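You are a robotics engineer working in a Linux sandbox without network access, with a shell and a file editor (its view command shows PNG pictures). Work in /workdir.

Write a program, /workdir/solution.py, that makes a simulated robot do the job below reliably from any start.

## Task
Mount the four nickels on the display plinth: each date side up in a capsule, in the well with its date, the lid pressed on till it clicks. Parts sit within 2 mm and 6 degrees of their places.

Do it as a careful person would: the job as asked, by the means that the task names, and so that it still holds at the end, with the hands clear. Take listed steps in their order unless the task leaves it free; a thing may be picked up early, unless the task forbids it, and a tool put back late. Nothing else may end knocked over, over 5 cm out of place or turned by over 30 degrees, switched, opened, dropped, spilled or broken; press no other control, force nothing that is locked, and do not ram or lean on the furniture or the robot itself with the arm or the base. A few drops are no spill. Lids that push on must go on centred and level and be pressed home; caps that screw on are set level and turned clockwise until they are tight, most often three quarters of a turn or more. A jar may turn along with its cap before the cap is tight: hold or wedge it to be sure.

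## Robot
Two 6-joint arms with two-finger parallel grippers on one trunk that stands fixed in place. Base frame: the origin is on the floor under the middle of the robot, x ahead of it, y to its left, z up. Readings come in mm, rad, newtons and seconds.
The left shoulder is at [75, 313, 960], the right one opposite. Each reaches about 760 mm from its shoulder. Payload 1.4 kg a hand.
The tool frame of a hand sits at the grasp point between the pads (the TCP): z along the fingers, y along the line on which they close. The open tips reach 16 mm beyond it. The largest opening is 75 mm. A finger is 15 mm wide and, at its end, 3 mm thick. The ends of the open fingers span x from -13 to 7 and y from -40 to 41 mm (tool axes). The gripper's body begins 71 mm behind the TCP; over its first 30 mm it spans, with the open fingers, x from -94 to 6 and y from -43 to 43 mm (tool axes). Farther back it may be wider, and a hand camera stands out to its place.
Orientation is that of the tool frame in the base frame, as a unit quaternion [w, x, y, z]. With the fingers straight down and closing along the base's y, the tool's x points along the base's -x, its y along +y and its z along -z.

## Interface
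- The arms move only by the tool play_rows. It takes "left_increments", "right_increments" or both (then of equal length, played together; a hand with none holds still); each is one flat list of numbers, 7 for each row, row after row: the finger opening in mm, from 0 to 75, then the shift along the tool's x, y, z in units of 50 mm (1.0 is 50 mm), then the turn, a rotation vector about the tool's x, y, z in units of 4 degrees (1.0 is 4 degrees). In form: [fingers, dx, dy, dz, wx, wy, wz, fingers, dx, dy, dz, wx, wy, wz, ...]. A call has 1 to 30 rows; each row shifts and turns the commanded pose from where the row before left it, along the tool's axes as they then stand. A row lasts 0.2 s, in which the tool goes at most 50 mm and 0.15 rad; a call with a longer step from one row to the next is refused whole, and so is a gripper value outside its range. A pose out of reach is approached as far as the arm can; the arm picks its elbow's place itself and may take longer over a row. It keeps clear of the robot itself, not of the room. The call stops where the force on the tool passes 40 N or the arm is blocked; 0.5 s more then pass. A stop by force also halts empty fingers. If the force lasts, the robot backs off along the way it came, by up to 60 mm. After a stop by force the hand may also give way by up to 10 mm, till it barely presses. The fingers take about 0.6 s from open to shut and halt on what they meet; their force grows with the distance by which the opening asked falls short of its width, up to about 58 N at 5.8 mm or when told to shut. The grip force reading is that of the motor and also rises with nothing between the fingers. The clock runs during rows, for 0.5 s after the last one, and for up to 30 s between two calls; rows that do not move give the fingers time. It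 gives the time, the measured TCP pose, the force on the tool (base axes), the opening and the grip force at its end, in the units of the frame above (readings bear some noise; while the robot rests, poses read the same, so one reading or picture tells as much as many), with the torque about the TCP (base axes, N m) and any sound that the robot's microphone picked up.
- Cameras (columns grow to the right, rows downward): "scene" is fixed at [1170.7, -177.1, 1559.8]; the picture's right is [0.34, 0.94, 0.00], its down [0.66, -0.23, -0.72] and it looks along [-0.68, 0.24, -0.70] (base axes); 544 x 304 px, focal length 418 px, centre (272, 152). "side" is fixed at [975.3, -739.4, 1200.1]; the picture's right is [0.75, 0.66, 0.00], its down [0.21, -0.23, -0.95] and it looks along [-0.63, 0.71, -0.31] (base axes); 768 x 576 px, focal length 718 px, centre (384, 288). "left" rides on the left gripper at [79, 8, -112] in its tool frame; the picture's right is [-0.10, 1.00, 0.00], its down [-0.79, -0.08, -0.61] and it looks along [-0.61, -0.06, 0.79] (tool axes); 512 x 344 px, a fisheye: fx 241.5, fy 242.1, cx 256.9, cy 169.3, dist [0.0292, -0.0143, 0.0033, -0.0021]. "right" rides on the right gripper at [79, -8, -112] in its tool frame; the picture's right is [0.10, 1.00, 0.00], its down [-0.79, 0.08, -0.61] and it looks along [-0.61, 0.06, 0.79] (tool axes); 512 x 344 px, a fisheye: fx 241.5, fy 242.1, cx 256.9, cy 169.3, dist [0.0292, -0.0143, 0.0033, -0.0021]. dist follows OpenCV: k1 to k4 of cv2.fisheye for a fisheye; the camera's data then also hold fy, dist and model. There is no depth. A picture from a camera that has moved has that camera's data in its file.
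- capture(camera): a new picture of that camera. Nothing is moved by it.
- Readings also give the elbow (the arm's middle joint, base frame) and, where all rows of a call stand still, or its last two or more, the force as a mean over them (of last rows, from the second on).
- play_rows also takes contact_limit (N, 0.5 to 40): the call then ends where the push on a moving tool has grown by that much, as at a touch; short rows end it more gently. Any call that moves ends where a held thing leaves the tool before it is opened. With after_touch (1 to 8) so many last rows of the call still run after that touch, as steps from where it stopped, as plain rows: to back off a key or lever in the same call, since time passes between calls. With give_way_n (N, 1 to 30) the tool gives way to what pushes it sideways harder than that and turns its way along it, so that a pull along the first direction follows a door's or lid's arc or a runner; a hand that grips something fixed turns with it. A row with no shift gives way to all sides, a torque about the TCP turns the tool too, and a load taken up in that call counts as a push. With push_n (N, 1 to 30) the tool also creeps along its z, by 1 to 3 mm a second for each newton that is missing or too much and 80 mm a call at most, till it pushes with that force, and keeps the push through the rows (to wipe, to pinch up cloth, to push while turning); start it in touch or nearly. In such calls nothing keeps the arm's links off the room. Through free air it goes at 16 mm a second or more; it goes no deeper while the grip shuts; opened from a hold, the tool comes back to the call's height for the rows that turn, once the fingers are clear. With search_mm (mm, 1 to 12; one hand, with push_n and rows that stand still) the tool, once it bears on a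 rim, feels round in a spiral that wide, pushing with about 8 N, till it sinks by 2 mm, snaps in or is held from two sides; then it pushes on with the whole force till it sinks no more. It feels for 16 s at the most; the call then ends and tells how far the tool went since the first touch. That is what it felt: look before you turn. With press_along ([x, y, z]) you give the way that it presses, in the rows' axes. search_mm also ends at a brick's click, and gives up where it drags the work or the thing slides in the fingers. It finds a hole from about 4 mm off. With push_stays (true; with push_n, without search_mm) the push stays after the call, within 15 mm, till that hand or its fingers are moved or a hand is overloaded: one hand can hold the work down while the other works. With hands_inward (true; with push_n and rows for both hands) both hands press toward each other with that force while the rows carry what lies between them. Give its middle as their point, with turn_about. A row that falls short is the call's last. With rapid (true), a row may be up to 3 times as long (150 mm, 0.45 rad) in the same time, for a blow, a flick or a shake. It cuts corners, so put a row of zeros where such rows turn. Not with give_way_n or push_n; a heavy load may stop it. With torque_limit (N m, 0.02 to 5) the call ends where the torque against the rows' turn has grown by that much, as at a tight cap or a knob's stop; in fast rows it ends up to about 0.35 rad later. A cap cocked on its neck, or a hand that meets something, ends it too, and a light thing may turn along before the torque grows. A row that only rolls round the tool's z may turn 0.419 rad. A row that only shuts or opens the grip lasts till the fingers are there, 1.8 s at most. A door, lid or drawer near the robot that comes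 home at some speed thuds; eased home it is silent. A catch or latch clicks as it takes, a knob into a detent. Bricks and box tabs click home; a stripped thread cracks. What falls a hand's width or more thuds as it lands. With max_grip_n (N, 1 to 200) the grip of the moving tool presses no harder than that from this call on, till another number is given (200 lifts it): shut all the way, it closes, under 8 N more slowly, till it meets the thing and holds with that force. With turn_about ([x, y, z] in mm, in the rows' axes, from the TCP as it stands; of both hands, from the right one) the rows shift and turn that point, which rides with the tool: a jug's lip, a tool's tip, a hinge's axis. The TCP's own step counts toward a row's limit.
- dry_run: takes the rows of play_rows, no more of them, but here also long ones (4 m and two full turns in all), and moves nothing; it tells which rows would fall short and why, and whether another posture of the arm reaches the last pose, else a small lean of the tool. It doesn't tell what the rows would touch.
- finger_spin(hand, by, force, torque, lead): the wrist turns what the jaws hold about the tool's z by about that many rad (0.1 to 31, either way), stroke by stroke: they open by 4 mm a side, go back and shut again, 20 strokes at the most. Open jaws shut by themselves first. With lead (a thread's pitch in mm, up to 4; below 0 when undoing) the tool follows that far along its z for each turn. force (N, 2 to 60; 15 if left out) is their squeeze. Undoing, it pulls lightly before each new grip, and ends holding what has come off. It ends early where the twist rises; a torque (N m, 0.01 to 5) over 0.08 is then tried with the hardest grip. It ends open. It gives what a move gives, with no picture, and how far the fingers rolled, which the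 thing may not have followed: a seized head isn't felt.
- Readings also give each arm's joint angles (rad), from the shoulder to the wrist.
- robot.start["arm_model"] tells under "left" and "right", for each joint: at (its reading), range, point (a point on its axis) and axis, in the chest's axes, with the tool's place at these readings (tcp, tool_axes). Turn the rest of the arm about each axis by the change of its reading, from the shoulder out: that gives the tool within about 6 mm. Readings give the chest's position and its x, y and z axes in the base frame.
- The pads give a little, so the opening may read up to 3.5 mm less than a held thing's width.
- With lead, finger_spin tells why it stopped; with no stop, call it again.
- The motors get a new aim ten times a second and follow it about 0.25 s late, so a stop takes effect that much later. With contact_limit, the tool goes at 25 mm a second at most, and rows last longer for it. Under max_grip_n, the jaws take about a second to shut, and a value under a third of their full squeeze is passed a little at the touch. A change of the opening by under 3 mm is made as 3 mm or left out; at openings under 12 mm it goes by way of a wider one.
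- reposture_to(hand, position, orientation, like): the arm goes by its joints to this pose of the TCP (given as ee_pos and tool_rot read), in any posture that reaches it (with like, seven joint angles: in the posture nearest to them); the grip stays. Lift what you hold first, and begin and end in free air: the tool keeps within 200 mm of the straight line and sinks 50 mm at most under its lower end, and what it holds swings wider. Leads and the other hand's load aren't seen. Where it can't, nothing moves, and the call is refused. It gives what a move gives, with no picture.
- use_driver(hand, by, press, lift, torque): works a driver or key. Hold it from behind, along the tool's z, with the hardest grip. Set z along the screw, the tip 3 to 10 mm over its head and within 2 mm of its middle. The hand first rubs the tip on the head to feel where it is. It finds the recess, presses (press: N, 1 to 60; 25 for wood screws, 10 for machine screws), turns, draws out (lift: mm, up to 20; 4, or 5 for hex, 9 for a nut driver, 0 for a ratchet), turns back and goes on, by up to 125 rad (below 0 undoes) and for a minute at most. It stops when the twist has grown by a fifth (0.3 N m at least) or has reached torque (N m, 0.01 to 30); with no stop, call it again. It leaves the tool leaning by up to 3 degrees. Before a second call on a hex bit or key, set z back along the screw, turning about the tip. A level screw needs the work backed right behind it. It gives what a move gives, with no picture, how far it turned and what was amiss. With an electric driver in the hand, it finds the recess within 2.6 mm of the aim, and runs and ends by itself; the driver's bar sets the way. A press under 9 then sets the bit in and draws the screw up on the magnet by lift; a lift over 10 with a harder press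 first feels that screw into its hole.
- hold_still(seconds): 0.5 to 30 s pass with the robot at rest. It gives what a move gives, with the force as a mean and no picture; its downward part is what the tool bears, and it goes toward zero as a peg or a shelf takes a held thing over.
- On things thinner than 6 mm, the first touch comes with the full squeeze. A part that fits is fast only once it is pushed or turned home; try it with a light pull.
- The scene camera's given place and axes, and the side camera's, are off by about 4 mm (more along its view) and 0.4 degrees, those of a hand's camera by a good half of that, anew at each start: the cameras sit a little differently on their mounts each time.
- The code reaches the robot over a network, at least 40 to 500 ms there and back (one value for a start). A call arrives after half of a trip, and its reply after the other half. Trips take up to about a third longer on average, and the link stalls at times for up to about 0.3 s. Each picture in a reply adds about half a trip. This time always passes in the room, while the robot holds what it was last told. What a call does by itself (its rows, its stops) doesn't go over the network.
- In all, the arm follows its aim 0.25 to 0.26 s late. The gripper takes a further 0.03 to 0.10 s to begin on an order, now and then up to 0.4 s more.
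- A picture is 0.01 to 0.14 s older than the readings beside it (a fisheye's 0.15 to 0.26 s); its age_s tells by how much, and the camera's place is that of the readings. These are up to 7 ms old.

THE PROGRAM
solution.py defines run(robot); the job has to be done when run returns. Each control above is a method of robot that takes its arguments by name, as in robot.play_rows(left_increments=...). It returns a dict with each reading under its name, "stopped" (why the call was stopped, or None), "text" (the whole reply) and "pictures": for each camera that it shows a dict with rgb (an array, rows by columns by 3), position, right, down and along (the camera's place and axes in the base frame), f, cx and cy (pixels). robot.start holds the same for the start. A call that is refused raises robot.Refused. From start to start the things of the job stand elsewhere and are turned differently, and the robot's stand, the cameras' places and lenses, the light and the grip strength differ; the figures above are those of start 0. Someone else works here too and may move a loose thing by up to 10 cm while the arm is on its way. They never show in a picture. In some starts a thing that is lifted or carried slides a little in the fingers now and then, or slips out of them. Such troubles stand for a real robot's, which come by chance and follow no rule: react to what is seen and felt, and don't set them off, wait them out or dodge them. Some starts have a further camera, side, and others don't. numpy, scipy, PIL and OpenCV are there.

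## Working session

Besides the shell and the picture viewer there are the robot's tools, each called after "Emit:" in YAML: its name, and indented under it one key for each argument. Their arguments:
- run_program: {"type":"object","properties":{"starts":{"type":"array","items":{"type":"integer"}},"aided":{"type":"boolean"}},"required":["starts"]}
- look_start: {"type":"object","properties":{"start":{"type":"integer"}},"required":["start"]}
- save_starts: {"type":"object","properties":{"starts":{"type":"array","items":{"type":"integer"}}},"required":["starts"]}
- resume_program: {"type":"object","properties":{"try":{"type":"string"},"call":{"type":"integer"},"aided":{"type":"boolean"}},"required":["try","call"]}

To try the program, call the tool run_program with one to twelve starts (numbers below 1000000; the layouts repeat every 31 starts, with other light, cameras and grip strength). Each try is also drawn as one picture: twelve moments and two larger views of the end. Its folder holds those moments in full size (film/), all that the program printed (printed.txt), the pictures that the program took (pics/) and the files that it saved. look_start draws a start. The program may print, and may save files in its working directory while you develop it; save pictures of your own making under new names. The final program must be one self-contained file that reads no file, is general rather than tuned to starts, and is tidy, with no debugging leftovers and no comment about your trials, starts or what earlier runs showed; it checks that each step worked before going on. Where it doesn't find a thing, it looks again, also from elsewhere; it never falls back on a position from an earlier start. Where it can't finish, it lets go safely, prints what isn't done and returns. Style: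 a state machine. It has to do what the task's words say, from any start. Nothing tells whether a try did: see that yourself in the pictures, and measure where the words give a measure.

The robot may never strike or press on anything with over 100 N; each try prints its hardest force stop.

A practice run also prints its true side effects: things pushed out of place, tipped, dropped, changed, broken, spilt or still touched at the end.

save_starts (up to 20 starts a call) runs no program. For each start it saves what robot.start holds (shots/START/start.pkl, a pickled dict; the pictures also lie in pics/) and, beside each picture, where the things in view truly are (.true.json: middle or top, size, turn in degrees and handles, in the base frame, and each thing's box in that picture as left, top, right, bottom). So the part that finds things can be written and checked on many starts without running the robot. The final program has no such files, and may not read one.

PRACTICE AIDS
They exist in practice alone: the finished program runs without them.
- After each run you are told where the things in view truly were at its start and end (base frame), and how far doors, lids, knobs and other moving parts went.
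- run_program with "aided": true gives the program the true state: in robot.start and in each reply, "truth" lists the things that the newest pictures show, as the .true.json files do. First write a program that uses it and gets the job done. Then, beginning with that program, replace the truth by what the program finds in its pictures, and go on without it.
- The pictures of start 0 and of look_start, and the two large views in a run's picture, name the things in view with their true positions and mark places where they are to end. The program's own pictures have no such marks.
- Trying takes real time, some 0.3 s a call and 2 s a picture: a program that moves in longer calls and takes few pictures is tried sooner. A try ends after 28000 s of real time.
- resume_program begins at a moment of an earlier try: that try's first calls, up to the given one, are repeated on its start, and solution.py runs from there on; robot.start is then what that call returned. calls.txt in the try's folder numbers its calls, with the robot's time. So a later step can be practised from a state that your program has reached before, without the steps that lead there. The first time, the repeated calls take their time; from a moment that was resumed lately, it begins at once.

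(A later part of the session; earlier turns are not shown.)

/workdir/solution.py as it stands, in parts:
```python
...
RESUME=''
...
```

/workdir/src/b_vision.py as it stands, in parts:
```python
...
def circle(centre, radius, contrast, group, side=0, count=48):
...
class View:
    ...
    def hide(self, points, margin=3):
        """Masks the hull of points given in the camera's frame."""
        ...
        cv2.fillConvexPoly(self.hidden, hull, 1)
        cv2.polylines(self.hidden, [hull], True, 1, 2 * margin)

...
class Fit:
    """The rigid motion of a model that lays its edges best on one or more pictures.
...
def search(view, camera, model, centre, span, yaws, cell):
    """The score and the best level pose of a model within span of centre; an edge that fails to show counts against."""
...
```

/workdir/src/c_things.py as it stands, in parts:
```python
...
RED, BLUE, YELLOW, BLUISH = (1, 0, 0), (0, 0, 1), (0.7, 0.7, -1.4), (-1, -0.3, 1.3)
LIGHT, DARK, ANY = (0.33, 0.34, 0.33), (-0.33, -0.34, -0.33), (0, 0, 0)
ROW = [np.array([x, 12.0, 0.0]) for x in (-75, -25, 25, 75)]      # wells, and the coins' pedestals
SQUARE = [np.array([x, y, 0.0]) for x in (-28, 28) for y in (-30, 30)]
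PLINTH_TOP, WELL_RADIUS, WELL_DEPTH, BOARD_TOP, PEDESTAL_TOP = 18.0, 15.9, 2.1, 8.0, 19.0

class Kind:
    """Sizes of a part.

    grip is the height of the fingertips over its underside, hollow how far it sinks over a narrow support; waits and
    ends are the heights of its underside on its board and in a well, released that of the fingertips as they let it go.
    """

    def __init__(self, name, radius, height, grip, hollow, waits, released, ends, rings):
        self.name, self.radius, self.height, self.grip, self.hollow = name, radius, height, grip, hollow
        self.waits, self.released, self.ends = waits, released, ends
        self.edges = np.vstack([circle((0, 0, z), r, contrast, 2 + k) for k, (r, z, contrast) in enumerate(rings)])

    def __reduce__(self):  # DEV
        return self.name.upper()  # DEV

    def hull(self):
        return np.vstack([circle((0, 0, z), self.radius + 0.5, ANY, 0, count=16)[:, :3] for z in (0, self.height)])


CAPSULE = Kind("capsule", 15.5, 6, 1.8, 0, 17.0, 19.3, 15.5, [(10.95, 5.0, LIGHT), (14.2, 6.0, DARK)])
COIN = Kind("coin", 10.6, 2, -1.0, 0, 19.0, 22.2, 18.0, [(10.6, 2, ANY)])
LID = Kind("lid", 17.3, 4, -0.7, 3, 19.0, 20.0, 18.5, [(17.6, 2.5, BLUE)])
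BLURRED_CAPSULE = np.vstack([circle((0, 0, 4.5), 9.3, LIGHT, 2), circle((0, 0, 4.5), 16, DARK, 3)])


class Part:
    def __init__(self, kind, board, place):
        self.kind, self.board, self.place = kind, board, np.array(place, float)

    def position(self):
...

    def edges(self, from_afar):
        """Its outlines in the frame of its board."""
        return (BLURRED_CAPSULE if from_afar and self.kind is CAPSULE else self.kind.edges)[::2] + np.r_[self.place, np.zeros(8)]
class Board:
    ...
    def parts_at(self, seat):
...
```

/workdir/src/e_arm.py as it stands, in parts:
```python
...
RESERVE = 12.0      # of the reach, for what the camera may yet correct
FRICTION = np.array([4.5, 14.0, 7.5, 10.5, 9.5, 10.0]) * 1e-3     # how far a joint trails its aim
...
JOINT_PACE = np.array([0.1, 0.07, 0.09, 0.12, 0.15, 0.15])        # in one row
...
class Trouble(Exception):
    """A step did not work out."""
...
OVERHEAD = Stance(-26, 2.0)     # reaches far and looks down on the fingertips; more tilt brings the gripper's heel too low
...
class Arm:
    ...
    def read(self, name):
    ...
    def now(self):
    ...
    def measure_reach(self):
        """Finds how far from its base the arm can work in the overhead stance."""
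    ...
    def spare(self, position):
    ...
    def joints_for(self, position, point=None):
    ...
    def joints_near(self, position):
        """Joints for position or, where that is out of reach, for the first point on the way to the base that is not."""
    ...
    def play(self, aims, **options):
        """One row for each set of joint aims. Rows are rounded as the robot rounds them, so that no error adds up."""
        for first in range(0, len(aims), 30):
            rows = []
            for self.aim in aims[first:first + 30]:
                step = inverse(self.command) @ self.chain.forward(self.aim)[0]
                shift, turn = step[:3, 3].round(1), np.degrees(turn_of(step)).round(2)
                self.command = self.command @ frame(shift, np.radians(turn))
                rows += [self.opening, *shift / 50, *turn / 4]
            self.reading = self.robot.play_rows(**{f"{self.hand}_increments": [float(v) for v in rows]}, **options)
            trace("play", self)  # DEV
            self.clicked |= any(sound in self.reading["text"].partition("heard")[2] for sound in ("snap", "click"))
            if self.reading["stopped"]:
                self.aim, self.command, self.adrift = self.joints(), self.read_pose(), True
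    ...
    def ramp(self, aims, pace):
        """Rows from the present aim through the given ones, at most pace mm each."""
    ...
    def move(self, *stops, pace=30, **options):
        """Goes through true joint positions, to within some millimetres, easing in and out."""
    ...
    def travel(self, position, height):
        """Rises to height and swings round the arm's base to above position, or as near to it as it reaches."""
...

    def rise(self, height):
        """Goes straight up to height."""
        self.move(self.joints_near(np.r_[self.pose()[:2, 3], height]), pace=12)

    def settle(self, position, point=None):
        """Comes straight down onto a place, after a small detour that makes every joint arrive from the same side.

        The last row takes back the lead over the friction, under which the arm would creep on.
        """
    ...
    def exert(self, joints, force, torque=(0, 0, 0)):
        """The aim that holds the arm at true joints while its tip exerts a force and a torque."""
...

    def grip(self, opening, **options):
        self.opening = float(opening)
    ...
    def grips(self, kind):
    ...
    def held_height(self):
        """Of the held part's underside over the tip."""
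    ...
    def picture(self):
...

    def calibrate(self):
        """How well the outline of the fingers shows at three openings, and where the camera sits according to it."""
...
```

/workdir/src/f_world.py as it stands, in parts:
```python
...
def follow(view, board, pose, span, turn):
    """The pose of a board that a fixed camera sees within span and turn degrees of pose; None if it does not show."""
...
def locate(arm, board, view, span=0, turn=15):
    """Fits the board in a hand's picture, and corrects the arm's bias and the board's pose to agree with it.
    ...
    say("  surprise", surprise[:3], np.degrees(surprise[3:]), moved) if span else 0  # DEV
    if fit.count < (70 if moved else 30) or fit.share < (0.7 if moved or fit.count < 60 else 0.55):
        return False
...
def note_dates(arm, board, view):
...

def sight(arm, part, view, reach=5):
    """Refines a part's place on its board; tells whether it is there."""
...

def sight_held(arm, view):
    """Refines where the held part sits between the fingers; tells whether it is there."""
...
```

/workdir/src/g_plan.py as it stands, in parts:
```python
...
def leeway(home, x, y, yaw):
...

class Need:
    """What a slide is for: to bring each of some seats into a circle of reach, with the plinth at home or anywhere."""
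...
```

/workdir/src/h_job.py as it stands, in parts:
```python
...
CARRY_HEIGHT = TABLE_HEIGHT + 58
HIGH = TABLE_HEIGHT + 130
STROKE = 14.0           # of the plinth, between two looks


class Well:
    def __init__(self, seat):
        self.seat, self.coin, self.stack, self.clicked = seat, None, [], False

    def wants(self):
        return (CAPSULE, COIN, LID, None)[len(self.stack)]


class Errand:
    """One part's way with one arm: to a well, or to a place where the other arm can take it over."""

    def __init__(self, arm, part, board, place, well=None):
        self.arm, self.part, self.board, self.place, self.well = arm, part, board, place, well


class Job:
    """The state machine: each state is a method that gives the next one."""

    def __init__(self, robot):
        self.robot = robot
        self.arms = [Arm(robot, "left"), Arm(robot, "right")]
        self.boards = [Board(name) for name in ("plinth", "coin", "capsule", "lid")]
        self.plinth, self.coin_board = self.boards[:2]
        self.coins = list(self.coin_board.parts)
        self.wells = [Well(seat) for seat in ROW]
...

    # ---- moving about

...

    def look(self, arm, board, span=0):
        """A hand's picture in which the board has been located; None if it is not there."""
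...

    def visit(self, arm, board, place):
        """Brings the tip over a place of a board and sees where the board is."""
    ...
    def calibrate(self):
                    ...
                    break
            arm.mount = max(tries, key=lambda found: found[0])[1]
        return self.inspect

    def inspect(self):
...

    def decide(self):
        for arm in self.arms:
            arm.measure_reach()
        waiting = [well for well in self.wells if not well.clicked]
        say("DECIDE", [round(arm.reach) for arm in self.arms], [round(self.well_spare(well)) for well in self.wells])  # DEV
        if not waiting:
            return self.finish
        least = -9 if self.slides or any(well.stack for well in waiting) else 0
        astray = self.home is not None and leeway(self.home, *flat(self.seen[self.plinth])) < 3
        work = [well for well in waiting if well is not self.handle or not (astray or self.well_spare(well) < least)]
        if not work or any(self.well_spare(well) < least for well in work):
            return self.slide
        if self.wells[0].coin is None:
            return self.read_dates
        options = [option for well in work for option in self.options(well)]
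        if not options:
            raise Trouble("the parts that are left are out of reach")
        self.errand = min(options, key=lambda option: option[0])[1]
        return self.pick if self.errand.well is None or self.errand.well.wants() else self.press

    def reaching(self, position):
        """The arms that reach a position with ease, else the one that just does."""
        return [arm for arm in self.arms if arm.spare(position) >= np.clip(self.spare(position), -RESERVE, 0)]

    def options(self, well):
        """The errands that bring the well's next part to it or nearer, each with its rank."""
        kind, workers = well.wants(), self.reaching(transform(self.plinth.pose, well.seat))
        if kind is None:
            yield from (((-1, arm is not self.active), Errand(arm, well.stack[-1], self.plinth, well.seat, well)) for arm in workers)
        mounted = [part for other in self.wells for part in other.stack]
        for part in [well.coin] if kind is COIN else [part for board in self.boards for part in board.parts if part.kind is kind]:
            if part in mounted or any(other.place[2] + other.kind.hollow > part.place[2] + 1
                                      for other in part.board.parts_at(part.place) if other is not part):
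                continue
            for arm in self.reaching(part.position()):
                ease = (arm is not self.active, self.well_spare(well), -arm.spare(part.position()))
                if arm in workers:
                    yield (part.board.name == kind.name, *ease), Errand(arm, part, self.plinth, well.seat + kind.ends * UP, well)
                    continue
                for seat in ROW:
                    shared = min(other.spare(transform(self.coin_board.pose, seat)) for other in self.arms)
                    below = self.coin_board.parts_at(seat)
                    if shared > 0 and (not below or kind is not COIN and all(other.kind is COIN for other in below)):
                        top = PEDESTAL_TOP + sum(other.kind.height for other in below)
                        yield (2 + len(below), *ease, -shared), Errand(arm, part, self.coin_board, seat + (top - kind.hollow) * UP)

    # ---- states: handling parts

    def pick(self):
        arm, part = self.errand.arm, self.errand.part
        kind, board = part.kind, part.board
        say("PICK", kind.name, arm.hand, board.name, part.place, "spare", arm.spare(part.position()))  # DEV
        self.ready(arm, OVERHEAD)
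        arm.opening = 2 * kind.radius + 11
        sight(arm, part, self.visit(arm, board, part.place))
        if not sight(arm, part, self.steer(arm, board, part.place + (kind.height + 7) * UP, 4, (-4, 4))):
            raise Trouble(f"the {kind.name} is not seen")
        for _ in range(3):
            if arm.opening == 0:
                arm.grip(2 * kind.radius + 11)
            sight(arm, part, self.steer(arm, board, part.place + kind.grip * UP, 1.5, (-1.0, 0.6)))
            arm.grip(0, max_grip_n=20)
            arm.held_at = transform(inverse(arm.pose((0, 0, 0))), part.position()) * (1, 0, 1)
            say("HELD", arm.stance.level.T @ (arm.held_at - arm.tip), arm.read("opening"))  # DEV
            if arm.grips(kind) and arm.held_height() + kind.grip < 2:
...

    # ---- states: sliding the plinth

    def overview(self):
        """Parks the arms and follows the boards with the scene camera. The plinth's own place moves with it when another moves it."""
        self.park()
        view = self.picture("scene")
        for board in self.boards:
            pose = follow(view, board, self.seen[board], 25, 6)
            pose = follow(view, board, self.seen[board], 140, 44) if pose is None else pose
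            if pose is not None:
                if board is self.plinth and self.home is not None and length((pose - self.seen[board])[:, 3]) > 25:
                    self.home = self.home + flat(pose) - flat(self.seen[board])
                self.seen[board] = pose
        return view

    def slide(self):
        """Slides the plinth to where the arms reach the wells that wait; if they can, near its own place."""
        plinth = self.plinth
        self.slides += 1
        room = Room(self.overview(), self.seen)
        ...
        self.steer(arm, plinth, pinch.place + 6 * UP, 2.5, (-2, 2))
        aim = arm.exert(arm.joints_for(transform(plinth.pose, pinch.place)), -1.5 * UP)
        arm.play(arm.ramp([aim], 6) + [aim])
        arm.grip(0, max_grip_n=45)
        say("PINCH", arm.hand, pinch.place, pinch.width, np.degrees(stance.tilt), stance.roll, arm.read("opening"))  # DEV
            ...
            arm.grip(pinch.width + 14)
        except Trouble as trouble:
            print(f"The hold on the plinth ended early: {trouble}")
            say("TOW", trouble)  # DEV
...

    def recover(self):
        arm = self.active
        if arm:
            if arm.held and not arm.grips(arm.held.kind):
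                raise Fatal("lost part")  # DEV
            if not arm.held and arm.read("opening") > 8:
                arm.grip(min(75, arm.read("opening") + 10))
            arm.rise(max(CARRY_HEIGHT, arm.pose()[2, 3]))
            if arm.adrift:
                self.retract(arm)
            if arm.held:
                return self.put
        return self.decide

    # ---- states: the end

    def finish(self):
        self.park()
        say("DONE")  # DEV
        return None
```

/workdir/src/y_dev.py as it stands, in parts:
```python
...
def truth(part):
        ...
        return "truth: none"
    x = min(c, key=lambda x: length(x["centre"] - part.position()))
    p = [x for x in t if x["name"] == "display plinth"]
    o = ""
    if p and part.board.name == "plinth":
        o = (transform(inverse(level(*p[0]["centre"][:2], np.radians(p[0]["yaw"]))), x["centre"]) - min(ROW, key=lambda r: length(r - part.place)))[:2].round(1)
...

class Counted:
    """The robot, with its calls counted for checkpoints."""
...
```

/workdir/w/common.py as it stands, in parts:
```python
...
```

```bash
cd /workdir && sh w/e.sh 028_start138 'SLID\|TOW\|PINCH\|DECIDE' | head -40;  sh w/e.sh 028_start152 'SLID\|TOW\|PINCH' | cut -c1-150; python - <<'E'
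import sys;sys.path.insert(0,'w')
from common import *
import cv2
T=[cv2.resize(start(s)['pictures']['scene']['rgb'][:,:,::-1],None,fx=1.4,fy=1.4) for s in (14,28)]
cv2.imwrite('w/m.png',np.hstack(T))
for s in (14,28):print([(t['name'],t['centre'][:2],t['yaw']) for t in layout(s) if 'board' in t['name'] or 'plinth' in t['name']])
E
```

```text
== /workdir/runs/028_start138
@19/7 DECIDE [589, 588] [-101, -57, -14, 28]
@23/8 SLIDE 9.31 [-132. -48. 33.] offset [11.47 -5.5 -0.01]
@23/12 PINCH left [-25. -21.95 15.9 ] 36.1 42.0 -0.43 33.7 (6 [-0.26 0.92 1.28])
@23/13 TOW 4.0 [-12.5 -4.55 4.36] [-6.46 -5.16 2.39] blind 1 [0. 0. 0.] z -0.21 [29. 14. 24. 107. -44. 39.]
@23/14 TOW 4.47 [-13.35 -2.05 4.52] [-6.5 -1.39 3.18] blind 2 [0. 0. 0.] z -0.49 [28. 15. 31. 123. -42. 25.]
@23/15 TOW 5.02 [-13.33 -3.01 3.6 ] [-6.65 -2.65 2.2 ] blind 3 [0. 0. 0.] z -0.74 [32. 19. 23. 137. -57. 23.]
@23/16 TOW 5.56 [-13.36 -2.79 3.74] [-6.84 -2.42 2.38] blind 4 [0. 0. 0.] z -1.05 [35. 18. 30. 140. -61. 20.]
@23/17 SLID -79.82 25.08
@55/18 SLIDE 6.76 [-100. -36. -3.] offset [11.48 -5.49 -0.01]
@55/23 PINCH right [25. -21.95 15.9 ] 36.1 42.0 0.36 33.7 (6 [-1.04 1.06 0.86])
@55/24 TOW 4.0 [-13.16 -4.74 -0.55] [-3.43 -2.24 0.02] blind 0 [-4.4 3.4 1.06] z -0.4 [8. 17. 29. 144. -14. 26.]
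@55/25 TOW 4.8 [-13.48 -3.85 -0.73] [-7.43 -1.7 -0.18] blind 0 [-0.66 0.19 0.06] z -1.2 [16. 18. 34. 148. -25. 27.]
@55/26 TOW 5.32 [-13.16 -4.7 -0.85] [-7.28 -2.36 -0.25] blind 0 [-0.38 -0.62 -0.41] z -1.51 [15. 16. 45. 150. -22. 24.]
@55/27 TOW 5.82 [-13.08 -4.94 -0.89] [-8.91 -3.4 0.18] blind 0 [0.02 0.39 -0.32] z -1.29 [15. 22. 41. 162. -14. 28.]
@55/28 TOW 6.18 [-13.12 -4.76 -1.45] [-8.22 -2.97 -0.71] blind 0 [0.07 -0.14 0.06] z -1.49 [18. 20. 47. 165. -14. 29.]
@55/29 TOW 6.6 [-13.13 -4.76 -1.08] [-9.81 -3.68 -0.04] blind 0 [-0.35 0.18 -0.6 ] z -1.68 [15. 26. 36. 182. -22. 26.]
@55/30 TOW 6.89 [-13.17 -4.62 -1.46] [-8.87 -2.78 -1.16] blind 0 [-0.24 0.07 0.06] z -1.72 [16. 22. 45. 183. -25. 24.]
@55/31 TOW 7.26 [-13.06 -5. -0.66] [-11.75 -4.17 -0.6 ] blind 0 [0.12 -0.16 -0.22] z -1.7 [14. 27. 45. 182. -26. 14.]
@55/32 TOW 7.39 [-13.05 -5.06 -0.56] [-8.95 -3.88 0.24] blind 0 [-0.18 0.6 -0.57] z -1.63 [17. 22. 53. 188. -24. 19.]
@55/33 TOW 7.73 [-13.23 -4.47 -1.18] [-11.13 -3.46 -1.1 ] blind 0 [-0.39 0.2 -0.12] z -1.81 [16. 27. 44. 194. -35. 18.]
@55/34 TOW 7.91 [-13.08 -4.96 -0.55] [-10.27 -3.63 -1.04] blind 0 [-0.24 -0.22 -0.01] z -1.69 [15. 24. 56. 190. -34. 12.]
@55/35 TOW 8.16 [-3.96 -1.74 0.44] [-2.39 -1.14 0.1 ] blind 0 [0.02 -0.29 -0.16] z -1.74 [15. 26. 57. 191. -29. -0.]
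@55/36 SLID 8.85 -82.46
@100/38 DECIDE [589, 592] [25, 71, 116, 160]
@105/43 DECIDE [589, 592] [25, 71, 116, 160]
@146/51 DECIDE [589, 592] [15, 61, 107, 152]
@177/61 DECIDE [589, 592] [12, 59, 105, 150]
@197/68 DECIDE [590, 592] [11, 58, 103, 148]
@230/78 DECIDE [589, 592] [11, 57, 103, 149]
@265/89 DECIDE [589, 590] [19, 65, 111, 156]
@306/102 DECIDE [589, 590] [18, 64, 110, 154]
@336/109 DECIDE [590, 590] [18, 64, 110, 154]
@360/116 DECIDE [590, 590] [20, 67, 112, 157]
@409/126 DECIDE [590, 590] [20, 66, 112, 156]
@429/135 DECIDE [590, 590] [19, 66, 111, 156]
@439/136 SLIDE 12.0 [128. 28. -3.] offset [17.35 1.35 -0.01]
@439/140 PINCH right [75. -21.95 15.9 ] 36.1 42.0 0.51 33.7 (6 [-1.07 -1.98 1.76])
@439/141 TOW 4.0 [13.67 2.99 -0.45] [14.08 0.16 -0.93] blind 0 [-0.64 -0.7 0.15] z 1.7 [-12. 3. -37. -70. 25. -2.]
@439/142 TOW 4.02 [13.08 5.78 0.04] [12.49 3.88 -0.59] blind 0 [-0.08 0.79 0.49] z 1.64 [-9. -1. -34. -81. -4. -11.]
== /workdir/runs/028_start152
@23/8 SLIDE 12.0 [-96. -136. 0.] offset [-0.85 -2.9 -0.01]
@23/12 PINCH right [97.95 12. 15.9 ] 14.1 42.0 0.35 11.5 (4 [1.39 0.59 -0.93])
@23/13 TOW 4.0 [-8.07 -11.44 0. ] [-1.6 -1.71 -0.38] blind 0 [-2.68 -3.41 1.53] z -0.86 [-29. 14. 28. 126. 38. -42.]
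@23/14 TOW 4.93 [-7.81 -11.62 0.38] [-3.97 -4.99 0.08] blind 0 [-0.7 -0.59 0.36] z -1.63 [-37. 17. 30. 133. 39. -51.]
@23/15 TOW 5.55 [-7.52 -11.83 0.3 ] [-4.74 -6.38 0.28] blind 0 [-1.32 -0.43 0.68] z -2.12 [-38. 22. 22. 147. 55. -47.]
@23/16 TOW 6.03 [-7.36 -11.94 0.02] [-4.84 -6.82 0.4 ] blind 0 [0.42 -0.03 0.37] z -1.37 [-40. 17. 38. 143. 64. -49.]
@23/17 TOW 6.49 [-7.34 -11.96 -0.39] [-4.59 -7.27 0.27] blind 0 [-0.3 -0.49 -0.37] z -1.82 [-43. 19. 38. 146. 67. -50.]
@23/18 TOW 6.92 [-7.7 -11.7 -0.65] [-5. -7.74 0.17] blind 0 [-0.17 -0.05 -0.36] z -2.39 [-42. 15. 49. 146. 72. -50.]
@23/19 TOW 7.31 [-8.01 -11.48 -0.82] [-8.78 -18.68 -0.61] blind 0 [2.7 0.63 -1.91] z -1.98 [-30. 27. 41. 137. 68. -38.]
@23/20 TOW 6.81 [-10.95 -9.4 -0.21] [-9.08 -10.19 -1.29] blind 0 [-2.13 0.6 1.06] z -2.54 [-24. 23. 49. 148. 40. -42.]
@23/21 TOW 6.88 [-9.69 -10.29 1.08] [-6.99 -6.82 -0.07] blind 0 [-1.62 -0.76 1.17] z -2.36 [-34. 23. 40. 160. 47. -56.]
@23/22 TOW 7.23 [-8.25 -11.32 1.15] [-6.73 -8.54 1.01] blind 0 [-0.07 -0.14 0.22] z -2.53 [-41. 18. 47. 142. 69. -55.]
@23/23 TOW 7.48 [-7.78 -11.65 0.14] [-8.13 -18.54 0.23] blind 0 [3.52 0.02 -2.38] z -2.19 [-32. 22. 46. 126. 70. -44.]
@23/24 TOW 7.01 [-11.09 -9.31 -0.09] [-7.01 -6.54 -1.05] blind 0 [-3.42 0.48 1.68] z -2.76 [-31. 20. 50. 159. 46. -46.]
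@23/25 TOW 7.4 [-9.49 -10.44 0.96] [-10.08 -12.01 -0.19] blind 0 [0.38 -0.01 -0.04] z -3.0 [-33. 26. 40. 144. 55. -55.]
@23/26 TOW 7.28 [-8.42 -11.19 1.15] [-8.82 -14.48 0.14] blind 0 [1.43 -0.12 -0.4 ] z -2.2 [-33. 24. 40. 128. 67. -52.]
@23/27 TOW 7.06 [-5.65 -5.3 1.01] [-4.03 -3.84 0.02] blind 0 [-2.33 0.35 1.13] z -2.76 [-32. 23. 43. 143. 50. -56.]
@23/28 SLID 10.8 -114.59
@493/147 SLIDE 8.37 [56. 120. -21.] offset [-2.91 -9.03 -0.01]
@493/151 PINCH right [75. -21.95 15.9 ] 36.1 42.0 -1.43 33.5 (4 [0.85 -0.91 -1.09])
@493/152 TOW 4.0 [5.78 12.39 -3.03] [6.36 12.58 -3.29] blind 0 [1.68 2.6 0.63] z 1.22 [19. -9. 11. -62. -55. 2.]
@493/153 TOW 3.96 [5.4 12.61 -2.86] [6.49 14.46 -1.68] blind 0 [-0.22 0.16 -0.29] z 1.32 [26. -10. 10. -65. -42. 10.]
@493/154 TOW 3.81 [5.45 12.15 -4.61] [6.48 20.07 -3.29] blind 0 [0.16 -0.2 -0.67] z 1.87 [12. -6. 3. -48. -38. -5.]
@493/155 TOW 3.27 [7.7 10.79 -5.89] [10.05 9.76 -5.31] blind 0 [-0.35 0.53 -0.05] z 2.23 [23. -7. 3. -65. -13. 14.]
@493/156 TOW 3.25 [3.41 13.36 -3.6 ] [4.33 12.62 -3.42] blind 0 [-1.03 0.65 0.47] z 2.43 [25. 1. 9. -55. -46. 2.]
@493/157 TOW 3.29 [4.72 12.85 -3.14] [3.22 11.24 -2.25] blind 0 [-0.46 0.72 0.19] z 2.65 [26. 4. -1. -67. -40. 7.]
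@493/158 TOW 3.47 [6.36 12.02 -3.43] [3.82 17.15 -1.81] blind 0 [0.42 -0.51 -0.49] z 3.08 [15. 3. -12. -62. -31. -0.]
@493/159 TOW 3.24 [9.61 10.04 -5.32] [7.05 9.81 -4.15] blind 0 [-0.37 0.54 0.13] z 3.33 [15. 5. -17. -79. -7. 14.]
@493/160 TOW 3.42 [7.73 11.27 -3.87] [5.19 8.26 -2.86] blind 0 [-0.69 0.84 0.1 ] z 3.73 [23. 9. -19. -82. -22. 9.]
@493/161 TOW 3.74 [3.02 4.05 -1.26] [2.75 6.65 -0.54] blind 0 [0.43 -0.58 -0.41] z 4.72 [16. 3. -14. -76. -27. -3.]
@493/162 SLID 7.73 9.0
[('display plinth', [612.0, 26.0], -177.0), ('lid board', [534.0, -135.0], -117.0), ('find board', [419.0, 130.0], -81.0)]
[('display plinth', [668.0, -15.0], -96.0), ('lid board', [443.0, -134.0], -70.0), ('find board', [487.0, 68.0], -74.0), ('capsule board', [527.0, 274.0], -80.0)]
```

View /workdir/w/m.png

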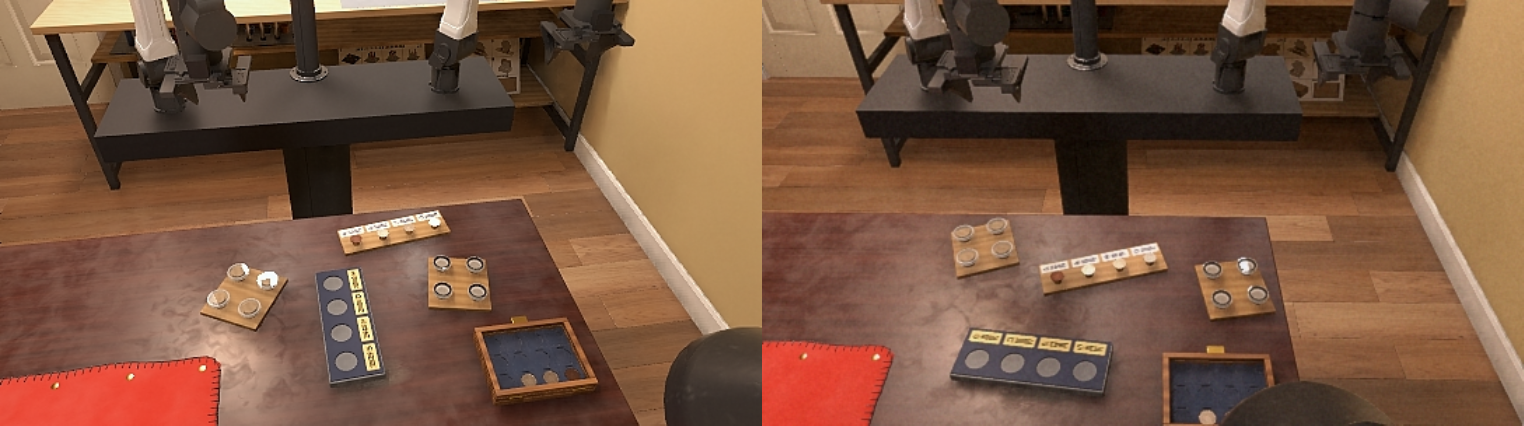

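```bash
cd /workdir && cp -r src w/src_028 && cd w && python - <<'E'
from ed import *
# ---- things
between('c_things.py','class Kind:','BLURRED_CAPSULE','''class Kind:
    """Sizes of a part.

    grip is the height of the fingertips over its underside, face that of its middle, hollow how far it sinks over a
    narrow support; waits and ends are the heights of its underside on its board and in a well, released that of the
    fingertips as they let it go; snug is how far from its seat it may be seen when it is surely in.
    """

    def __init__(self, name, radius, height, grip, face, hollow, waits, released, ends, snug, rings, looks):
        self.name, self.radius, self.height, self.grip, self.face, self.hollow = name, radius, height, grip, face, hollow
        self.waits, self.released, self.ends, self.snug = waits, released, ends, snug
        self.edges, *self.looks = (np.vstack([circle((0, 0, z), r, contrast, 2 + k) for k, (r, z, contrast) in enumerate(look)])
                                   for look in [rings, *looks])
        self.gape = 2 * radius + 11

    def __reduce__(self):  # DEV
        return self.name.upper()  # DEV

    def hull(self):
        return np.vstack([circle((0, 0, z), self.radius + 0.5, ANY, 0, count=16)[:, :3] for z in (0, self.height)])


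CAPSULE = Kind("capsule", radius=15.5, height=6, grip=1.8, face=2.5, hollow=0, waits=17, released=19.3, ends=15.5, snug=0.9,
               rings=[(10.95, 5, LIGHT), (14.2, 6, DARK)], looks=[[(10.7, 5, LIGHT), (14.2, 6, DARK)]])
COIN = Kind("coin", radius=10.6, height=2, grip=-1, face=2, hollow=0, waits=19, released=22.2, ends=18, snug=0.7,
            rings=[(10.6, 2, ANY)], looks=[[(10.6, 2, contrast)] for contrast in (LIGHT, DARK, YELLOW, BLUISH)])
LID = Kind("lid", radius=17.3, height=4, grip=-0.7, face=4, hollow=3, waits=19, released=20, ends=18.5, snug=1.3,
           rings=[(17.6, 2.5, BLUE)], looks=[[(17.6, 2.5, BLUE), (14.4, 4, DARK)]])
''')
# ---- arm
between('e_arm.py','''            self.reading = self.robot.play_rows(''','            self.clicked |=','''            self.reading = self.robot.play_rows(**{f"{self.hand}_increments": [float(v) for v in rows]}, **options)
            self.aim, self.command = aim, command
            trace("play", self)  # DEV
''')
sub('e_arm.py','''            rows = []
            for self.aim in aims[first:first + 30]:
                step = inverse(self.command) @ self.chain.forward(self.aim)[0]
                shift, turn = step[:3, 3].round(1), np.degrees(turn_of(step)).round(2)
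                self.command = self.command @ frame(shift, np.radians(turn))
''','''            rows, command = [], self.command
            for aim in aims[first:first + 30]:
                step = inverse(command) @ self.chain.forward(aim)[0]
                shift, turn = step[:3, 3].round(1), np.degrees(turn_of(step)).round(2)
                command = command @ frame(shift, np.radians(turn))
''')
between('e_arm.py','    def rise(','    def settle(','''    def rise(self, height):
        """Goes straight up to height; the aim leads each joint by its friction, or the hand would drift aside."""
        start, goal = self.now(), self.joints_near(np.r_[self.pose()[:2, 3], height])
        lead = FRICTION * np.clip((goal - start) / FRICTION, -1, 1)
        self.play([start - self.bias + lead] if length((start - self.bias - self.aim) / JOINT_PACE) < 0.5 else [])
        self.move(goal + lead, goal, pace=12)

''')
sub('e_arm.py','''        self.play([start - self.bias + lead] if length((start - self.bias - self.aim) / JOINT_PACE) < 0.5 else [])
        self.move(goal + lead, goal, pace=12)
''','''        start, end = start - self.bias + lead, goal - self.bias + lead
        rows = np.linspace(start, end, int(abs(height - self.pose()[2, 3]) / 9) + 3)
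        self.play(self.ramp([start], 14) + [*rows[1:], end, end - lead])
''')
sub('e_arm.py','''    def grip(self, opening''','''    def touch(self, position, force):
        """Lays the fingertips on what lies at about position, with a light force."""
        aim = self.exert(self.joints_for(position), -force * UP)
        self.play(self.ramp([aim], 6) + [aim])

    def grip(self, opening''')
# ---- world
sub('f_world.py','''    if fit.count < (70 if moved else 30) or fit.share < (0.7 if moved or fit.count < 60 else 0.55):''',
'''    if fit.count < (70 if moved else 30) or fit.share < (0.7 if moved or span and fit.count < 60 else 0.5):''')
between('f_world.py','def sight(','def sight_held','''def sight(arm, part, view):
    """Refines a part's place on its board; tells whether it is there. The height of a stray part follows from its size."""
    to_camera = inverse(arm.camera()) @ part.board.pose @ frame(part.place)
    spread = [3, 3, 8, 0.1, 0.1, 1e-5] if part.board.name == "table" else [3, 3, 1e-3, 1e-5, 1e-5, 1e-5]
    fit = Fit([(view, part.kind.edges, to_camera)], spread, (5, 3, 2, 2))
    trace("sight", arm, part, fit)  # DEV
    if fit.count < 0.4 * len(part.kind.edges) or fit.share < 0.55 or not -7 < part.place[2] + fit.state[2] < 32:
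        return False
    part.place = part.place + fit.state[:3]
    return True


def scan(arm, part, view, span):
    """Searches for a part within span of its place, and takes it to be where it is found; tells whether it is."""
    camera, place, centre = arm.camera(), part.place, part.position()
    for _ in range(3):
        score, pose = max((search(view, camera, look, centre, span, [0], 1.5) for look in part.kind.looks), key=lambda found: found[0])
        part.place = transform(inverse(part.board.pose), pose[:3, 3])
        say("  scan", score, part.place)  # DEV
        if score > 0.15 and sight(arm, part, view):
            return True
        view.hide(transform(inverse(camera) @ pose, part.kind.hull()), 0)
    part.place = place
    return False


''')
sub('b_vision.py','cv2.polylines(self.hidden, [hull], True, 1, 2 * margin)','cv2.polylines(self.hidden, [hull], True, 1, max(1, 2 * margin))')
# ---- job
between('h_job.py','STROKE =','class Job','''STROKE = 14.0           # of the plinth, between two looks
PATIENCE = 7            # setbacks in a row before a well, or the job, is given up


class Well:
    def __init__(self, seat):
        self.seat, self.coin, self.stack = seat, None, []
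        self.clicked = self.closed = self.given_up = False

    def wants(self):
        return (CAPSULE, COIN, LID, None)[len(self.stack)]

    def place_for(self, kind):
        """Capsules go in the middle of the well, the rest in the middle of the capsule."""
        return np.r_[(self.seat if kind is CAPSULE else self.stack[0].place)[:2], kind.ends]


class Errand:
    """One part's way with one arm: to its well, or to a place where it can be taken up again."""

    def __init__(self, arm, part, well, board, place):
        self.arm, self.part, self.well, self.board, self.place = arm, part, well, board, place
        self.nudges, self.missed_at, self.sought = 0, None, False


''')
between('h_job.py','        self.coins = list','    # ---- moving about','''        self.table = Board("table")     # carries the parts that have strayed
        self.table.pose = level(0, 0, 0)
        self.coins = list(self.coin_board.parts)
        self.wells = [Well(seat) for seat in ROW]
        self.seen = {}                  # the boards' poses as the scene camera gives them
        self.home = self.handle = self.active = self.errand = None
        self.slides = self.setbacks = 0     # since the job last got further

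    def parts(self):
        return [part for board in self.boards + [self.table] for part in board.parts]

''')
between('h_job.py','    def look(','    def visit(','''    def look(self, arm, board, span=0, doubtful=None):
        """A hand's picture in which the board has been located, leaving a doubtful part aside; None if it is not there."""
        view = arm.view()
        if board is self.table:
            return view
        bare = view.hidden.copy()
        if arm.held:
            view.hide(transform(inverse(arm.mount) @ frame(arm.held_at, arm.stance.level), arm.held.kind.hull()))
        if doubtful:
            view.hide(transform(inverse(arm.camera()) @ frame(doubtful.position()), doubtful.kind.hull()), 6)
        if not (locate(arm, board, view, span) or not span and locate(arm, board, view, 15, 3)):
            return None
        note_dates(arm, board, view)
        view.hidden = bare
        return view

    def find(self, arm, board):
        """Looks for a board from high above: from several sides of where it was, then all over the table."""
        last = board.pose
        arm.rise(HIGH)
        for offset in ((0, 70, 0), (-70, 0, 0), (0, -70, 0)):
            arm.travel(last[:3, 3] + np.multiply(offset, (1, arm.side, 1)), HIGH + 20)
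            if locate(arm, board, arm.view(), 150, 90 if board.labels else 44):
                return
        for y in (-150, 50, 250) if self.setbacks else ():
            board.pose = level(540, y * arm.side, flat(last)[2])
            arm.travel(board.pose[:3, 3], HIGH + 20)
            if locate(arm, board, arm.view(), 200, 180):
                return
        board.pose = last
        raise Trouble(f"the {board.name} board is not seen")

''')
between('h_job.py','    def decide(','    def reaching(','''    def decide(self):
        self.errand = None
        for arm in self.arms:
            arm.measure_reach()
        waiting = self.waiting()
        say("DECIDE", [round(arm.reach) for arm in self.arms], [round(self.well_spare(well)) for well in self.wells])  # DEV
        if not waiting:
            return self.finish
        least = -9 if self.slides or any(well.stack for well in waiting) else 0
        astray = self.home is not None and leeway(self.home, *flat(self.seen[self.plinth])) < 3
        work = [well for well in waiting if well is not self.handle or not (astray or self.well_spare(well) < least)]
        if not work or any(self.well_spare(well) < least for well in work):
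            return self.slide
        if self.wells[0].coin is None:
            return self.read_dates
        options = [option for well in work for option in self.options(well)]
        if not options:
            work[0].given_up = self.setbacks > 2
            raise Trouble(f"no {work[0].wants().name} is within reach")
        self.errand = min(options, key=lambda option: option[0])[1]
        return self.pick if self.errand.well.wants() else self.press

    def waiting(self):
        return [well for well in self.wells if not (well.closed or well.given_up)]

''')
between('h_job.py','    def options(','    # ---- states: sliding','''    def options(self, well):
        """The errands that bring the well's next part to it or nearer, each with its rank."""
        kind, workers = well.wants(), self.reaching(transform(self.plinth.pose, well.seat))
        if kind is None:
            for arm in workers:
                yield (-1, arm is not self.active), Errand(arm, well.stack[-1], well, self.plinth, well.place_for(LID))
        for part in self.parts():
            if part.kind is not kind or part.board is self.plinth or kind is COIN and part is not well.coin or any(
                    other.place[2] + other.kind.hollow > part.place[2] + 1 for other in part.board.parts_at(part.place) if other is not part):
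                continue
            for arm in self.reaching(part.position()):
                ease = (arm is not self.active, self.well_spare(well), -arm.spare(part.position()))
                if arm in workers:
                    yield (part.board.name == kind.name, *ease), Errand(arm, part, well, self.plinth, well.place_for(kind))
                    continue
                for seat in ROW:
                    shared = min(other.spare(transform(self.coin_board.pose, seat)) for other in self.arms)
                    below = self.coin_board.parts_at(seat)
                    if shared > 0 and (not below or kind is not COIN and all(other.kind is COIN for other in below)):
                        top = PEDESTAL_TOP + sum(other.kind.height for other in below)
                        yield (2 + len(below), *ease, -shared), Errand(arm, part, well, self.coin_board, seat + (top - kind.hollow) * UP)

    # ---- states: handling parts

    def pick(self):
        arm, part = self.errand.arm, self.errand.part
        kind, board = part.kind, part.board
        say("PICK", kind.name, arm.hand, board.name, part.place, "spare", arm.spare(part.position()))  # DEV
        self.ready(arm, OVERHEAD)
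        arm.opening = kind.gape
        view = self.visit(arm, board, part.place)
        seen = scan(arm, part, view, 25) if board is self.table else sight(arm, part, view)
        if arm.spare(part.position()) < -RESERVE:
            raise Trouble(f"the {kind.name} is out of reach")
        seen |= sight(arm, part, self.steer(arm, board, part.place + (kind.height + 7) * UP, 4, (-4, 4)))
        for _ in range(3 if seen else 1):
            if board is self.table:
                sight(arm, part, self.steer(arm, board, part.place + 3 * UP, 1.2, (-3, 3)))
                arm.touch(part.position(), 1.5)
                part.place[2] = arm.pose()[2, 3] - TABLE_HEIGHT
            else:
                sight(arm, part, self.steer(arm, board, part.place + kind.grip * UP, 1.5, (-1.0, 0.6)))
            arm.grip(0, max_grip_n=20)
            arm.held_at = transform(inverse(arm.pose((0, 0, 0))), part.position()) * (1, 0, 1)
            say("HELD", arm.stance.level.T @ (arm.held_at - arm.tip), arm.read("opening"), truth(part))  # DEV
            if arm.grips(kind):
                arm.held, arm.clicked = part, False
                board.parts.remove(part)
                arm.rise(CARRY_HEIGHT)
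                return self.put
            arm.grip(kind.gape)
            if board is self.table:
                break
        board.parts.remove(part)
        self.errand.missed_at = part.position()
        raise Trouble(f"the {kind.name} is not gripped")

    def put(self):
        errand = self.errand
        arm, part, board, place = errand.arm, errand.part, errand.board, errand.place
        mounts = board is self.plinth
        release = np.r_[place[:2], part.kind.released + arm.held_height() if mounts else place[2] + 0.7]
        say("PUT", part.kind.name, arm.hand, board.name, release, "spare", arm.spare(transform(board.pose, place)))  # DEV
        self.ready(arm, OVERHEAD)
        release = release + inject(self)  # DEV
        sight_held(arm, self.visit(arm, board, place))
        if arm.spare(transform(board.pose, place)) < -RESERVE and board is not part.board:
            self.setbacks += 1
            return self.put_back
        sight_held(arm, self.steer(arm, board, release + 9 * UP, 4, (-4, 4), arm.held_at))
        self.steer(arm, board, release, 0.6 if mounts else 1.2, (-2.0, 1.0), arm.held_at)
        arm.held = None
        part.lay(board, place)
        arm.grip(part.kind.gape)
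        arm.rise(CHECK_HEIGHT)
        return self.check

    def put_back(self):
        errand = self.errand
        self.errand = Errand(errand.arm, errand.part, errand.well, errand.part.board, errand.part.place)
        return self.put

    def check(self):
        """Sees whether the part that was let go lies in its seat."""
        errand = self.errand
        arm, part, board, well = errand.arm, errand.part, errand.board, errand.well
        self.ready(arm, OVERHEAD)
        arm.opening = part.kind.gape
        near = length(arm.pose()[:3, 3] - part.position()) < 45
        view = near and self.look(arm, board, doubtful=part) or self.visit(arm, board, part.place)
        if board is self.plinth and part.kind is COIN and sight(arm, well.stack[0], view):
            errand.place = well.place_for(COIN)
        seen = sight(arm, part, view) or scan(arm, part, view, 14)
        off = length((part.place - errand.place)[:2])
        say("CHECK", part.kind.name, seen, part.place - errand.place, truth(part))  # DEV
        if not seen and not errand.sought:
            board.parts.remove(part)
            errand.missed_at = part.position()
            return self.seek
        if board is self.plinth:
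            well.clicked |= arm.clicked and part.kind is LID
            well.stack = [other for other in well.stack if other is not part]
            askew = off > (1.5 if errand.nudges else part.kind.snug if seen else -1) and not well.clicked
            if askew and errand.nudges < 4 and arm.spare(part.position()) > -RESERVE:
                return self.nudge
            if off < 2.5:
                well.stack.append(part)
                self.slides, self.setbacks = 0, self.setbacks if part.kind is LID else 0
                return self.decide
        if board is self.plinth or off > 7:
            board.parts.remove(part)
            part.lay(self.table, part.position() - TABLE_HEIGHT * UP)
            raise Trouble(f"the {part.kind.name} does not sit in its place")
        return self.decide

    def nudge(self):
        """Rubs a part that may lie askew toward its seat, with the shut fingertips on its middle."""
        errand = self.errand
        arm, part = errand.arm, errand.part
        errand.nudges += 1
        arm.opening = 3.0
        self.steer(arm, self.plinth, part.place + (part.kind.face + 8) * UP, 2, (-2.5, 2.5))
        middle = part.position() + part.kind.face * UP
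        gap = (transform(self.plinth.pose, errand.place) - middle) * (1, 1, 0)
        way = gap / max(length(gap), 0.5)
        arm.touch(middle, 2)
        aim = arm.exert(arm.joints_for(arm.pose()[:3, 3] + gap + way), way - 2 * UP)
        arm.play([*np.linspace(arm.aim, aim, 7), aim])
        say("NUDGE", gap, arm.pose()[:3, 3] - middle)  # DEV
        arm.rise(CHECK_HEIGHT)
        arm.grip(part.kind.gape)
        part.place = (part.place + errand.place) / 2 if length(gap) > 3 else errand.place
        return self.check

    def press(self):
        """Presses the lid home with the shut fingertips, harder until it clicks."""
        arm, well = self.errand.arm, self.errand.well
        top = well.place_for(LID) + LID.face * UP
        if arm is not self.active or length(arm.pose()[:3, 3] - transform(self.plinth.pose, top)) > 40:
            self.ready(arm, OVERHEAD)
            self.visit(arm, self.plinth, top)
        arm.opening, arm.clicked = 3.0, well.clicked
        self.steer(arm, self.plinth, top + 7 * UP, 1.5, (-2.5, 2.5))
        joints = arm.joints_for(transform(self.plinth.pose, top))
        way = 0.4 * arm.pose()[:3, 2] * (1, 1, 0) - UP
        for force in (1, 6, 10, 13, 16, 19, 22):
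            aim = arm.exert(joints, force * way)
            arm.play(arm.ramp([aim], 6) + [aim])
            if arm.clicked and force > 12:
                break
        say("PRESS", force, arm.clicked, (1e3 * (arm.aim - arm.joints())).round())  # DEV
        arm.move(joints, pace=10)
        arm.rise(CHECK_HEIGHT)
        if not arm.clicked:
            raise Trouble("the lid does not click")
        well.clicked, self.errand.pressed = True, True
        arm.grip(LID.gape)
        return self.check

''')
sub('h_job.py','self.nudges, self.missed_at, self.sought = 0, None, False','self.nudges, self.missed_at = 0, None\n        self.sought = self.pressed = False')
sub('h_job.py','''                self.slides, self.setbacks = 0, self.setbacks if part.kind is LID else 0
''','''                well.closed = errand.pressed
                if well.closed or part.kind is not LID:
                    self.slides = self.setbacks = 0
''')
sub('h_job.py','HIGH = TABLE_HEIGHT + 130','CHECK_HEIGHT = TABLE_HEIGHT + 40\nHIGH = TABLE_HEIGHT + 130')
sub('c_things.py','''    def edges(self, from_afar):
''','''    def lay(self, board, place):
        self.board, self.place = board, np.array(place, float)
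        board.parts.append(self)

    def edges(self, from_afar):
''')
between('h_job.py','    def overview(','    def slide(','''    def overview(self):
        """Parks the arms and follows the boards with the scene camera. The plinth's own place moves with it when another moves it."""
        self.park()
        view = self.picture("scene")
        for board in self.boards:
            poses = (follow(view, board, self.seen[board], span, turn) for span, turn in ((25, 6), (140, 44), (400, 180)))
            pose = next((pose for pose in poses if pose is not None), None)
            if pose is None:
                continue
            if board is self.plinth and self.home is not None and apart(pose, self.seen[board]) > 25:
                self.home = self.home + flat(pose) - flat(self.seen[board])
            if apart(pose, board.pose) > 40:
                board.pose = pose
            self.seen[board] = pose
        return view

''')
sub('g_plan.py','class Need:','''def apart(pose, other):
    gap = difference(pose, other)
    return length((*gap[:2], GYRATION * gap[5]))


class Need:''')
sub('h_job.py','''        waiting = [well for well in self.wells if not well.clicked]
        empty = [well for well in waiting if not well.stack]
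''','''        waiting = self.waiting()
        empty = [well for well in waiting if not plinth.parts_at(well.seat)]
        if not empty:
            raise Trouble("no empty well is left to hold the plinth by")
''')
sub('h_job.py','''        aim = arm.exert(arm.joints_for(transform(plinth.pose, pinch.place)), -1.5 * UP)
        arm.play(arm.ramp([aim], 6) + [aim])
''','''        arm.touch(transform(plinth.pose, pinch.place), 1.5)
''')
sub('h_job.py','''        except Trouble as trouble:
            print(f"The hold''','''        except (Trouble, self.robot.Refused) as trouble:
            print(f"The hold''')
between('h_job.py','    def recover(',None,'''    def recover(self):
        """Gets the hand free, then takes the work up again or gives it up."""
        arm, errand = self.active, self.errand
        if arm:
            if arm.held and not arm.grips(arm.held.kind):
                errand.missed_at, arm.held = arm.pose(arm.held_at)[:3, 3], None
            if not arm.held and arm.read("opening") > 8:
                arm.grip(min(75, arm.read("opening") + 10))
            arm.rise(max(CARRY_HEIGHT, arm.pose()[2, 3]))
            if arm.adrift:
                self.retract(arm)
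        holds = arm and arm.held
        if self.setbacks > PATIENCE:
            if errand is None or errand.well.given_up:
                return self.finish
            errand.well.given_up, self.setbacks = True, 0
            return self.put_back if holds else self.decide
        if self.setbacks % 2 == 0 or errand is None:
            self.overview()
        if holds:
            return self.put
        if errand is None:
            return self.decide if any(arm.calibrated for arm in self.arms) else self.calibrate
        if errand.part not in self.parts():
            return self.seek
        return self.check if errand.part.board is errand.board is not self.table else self.decide

    def seek(self):
        """Looks for a part that has gone astray: around where it was missed, then farther out."""
        errand = self.errand
        arm, part, missed_at = errand.arm, errand.part, errand.missed_at
        errand.sought = True
        self.ready(arm, OVERHEAD)
        arm.opening = 75.0
        known = [(other.board, other.place, other.kind) for other in self.parts()]
        known += [(self.boards[-1], seat + (LID.waits + 1) * UP, COIN) for seat in SQUARE]     # posts as wide as a coin
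        views = [(0, 0, 70)] + [(70 * np.cos(angle), 70 * np.sin(angle), 110) for angle in np.radians(np.arange(0, 360, 60))]
        for *offset, span in views:
            arm.travel(missed_at + (*offset, 0), HIGH - 30)
            view = arm.view()
            for board in self.boards:
                if length((board.pose - arm.pose())[:2, 3]) < 170:
                    locate(arm, board, view, 25, 6)
            for board, place, kind in known:
                view.hide(transform(inverse(arm.camera()) @ board.pose @ frame(place), kind.hull()), 2)
            stray = Part(part.kind, self.table, (*missed_at[:2] + offset, BOARD_TOP))
            if scan(arm, stray, view, span):
                say("FOUND", stray.place, truth(stray))  # DEV
                for board, place, within in ((errand.board, errand.place, 9), (part.board, part.place, 4)):
                    there = transform(inverse(board.pose), stray.position())
                    if board is not self.table and length((there - place)[:2]) < within and there[2] > place[2] - 8:
                        part.lay(board, (*there[:2], place[2]))
                        return self.check if board is errand.board else self.decide
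                part.lay(self.table, stray.place)
                return self.decide
        if length((missed_at - transform(errand.board.pose, errand.place))[:2]) < 12:
            part.lay(errand.board, errand.place)
            return self.check
        raise Trouble(f"the {part.kind.name} is not found")

    # ---- states: the end

    def finish(self):
        """Lays down what a hand may still hold, and clears the hands."""
        arm = self.active
        if arm and arm.held:
            self.retract(arm)
            arm.touch(arm.pose()[:3, 3] * (1, 1, 0) + (TABLE_HEIGHT + 10) * UP, 2)
            kind, arm.held = arm.held.kind, None
            arm.grip(kind.gape)
            arm.rise(CARRY_HEIGHT)
        self.park()
        say("DONE")  # DEV
        return None

    def report(self):
        for number, well in enumerate(self.wells, 1):
            if not well.closed:
                lack = f"has no {well.wants().name}" if well.wants() else "has a lid that is not pressed home"
                print(f"Not done: well {number} {lack}.")
        if self.home is not None and leeway(self.home, *flat(self.seen[self.plinth])) < 0:
            print("Not done: the plinth is not back in its place.")
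        if all(well.closed for well in self.wells):
            print("All four nickels are mounted.")
''')
sub('h_job.py','return self.decide if any(arm.calibrated for arm in self.arms) else self.calibrate','return self.inspect if self.calibrated else self.calibrate')
sub('h_job.py','''key=lambda found: found[0])[1]
        return self.inspect''','''key=lambda found: found[0])[1]
        self.calibrated = True
        return self.inspect''')
sub('h_job.py','        self.slides = self.setbacks = 0     # since','        self.calibrated = False\n        self.slides = self.setbacks = 0     # since')
sub('y_dev.py','class Counted:','''INJECT = []


def inject(job):
    """Test faults: an offset of the release, or a drop at a share of the way."""
    e = job.errand
    if not INJECT or e.board is not job.plinth:
        return 0
    what = INJECT.pop(0)
    say("INJECT", what)
    if what is None:
        return 0
    if what[0] == "drop":
        a = e.arm
        goal = transform(e.board.pose, e.place + (what[2], what[3], 0))
        a.travel(a.pose()[:3, 3] * (1 - what[1]) + goal * what[1], CARRY_HEIGHT)
        a.grip(e.part.kind.gape)
        raise Trouble("dropped for a test")
    return np.r_[what, 0]


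class Counted:''')
sub('y_dev.py','''    x = min(c, key=lambda x: length(x["centre"] - part.position()))
''','''    x = min(c, key=lambda x: length(x["centre"] - part.position()))
    if part.board.name == "table":
        return f"truth {x['name']} {x['centre']} tilt {x.get('tilt')}"
''')
E
cat > drv.py <<'E'
import traceback
def run(robot):
    robot=Counted(robot)
    try:
        job=restore(robot,RESUME) if RESUME else Job(robot)
        state=getattr(job,job.resume) if RESUME else job.survey
        n=0
        exec(open('/workdir/w/hook.py').read(),globals())
        while state:
            if state.__name__ not in('survey','decide','finish','calibrate'):checkpoint(job,state)
            if stop(job,state):break
            try: state=state()
            except (Trouble,robot.Refused) as t:
                say("TROUBLE",state.__name__,t);print(state.__name__,str(t)[:60]);n+=1
                job.setbacks+=1
                state=job.recover if job.setbacks<2*PATIENCE and n<MAXT else None
        job.report()
    except Exception: say("CRASH",traceback.format_exc()[-600:].replace('\n','|'));print(traceback.format_exc()[-100:])
    finally: dump()
E
sh mk.sh; python -c "import lib"; grep -n "held_height() + kind.grip" ../src/*.py src_028/*.py
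```

```text
src_028/h_job.py:246:            if arm.grips(kind) and arm.held_height() + kind.grip < 2:
```

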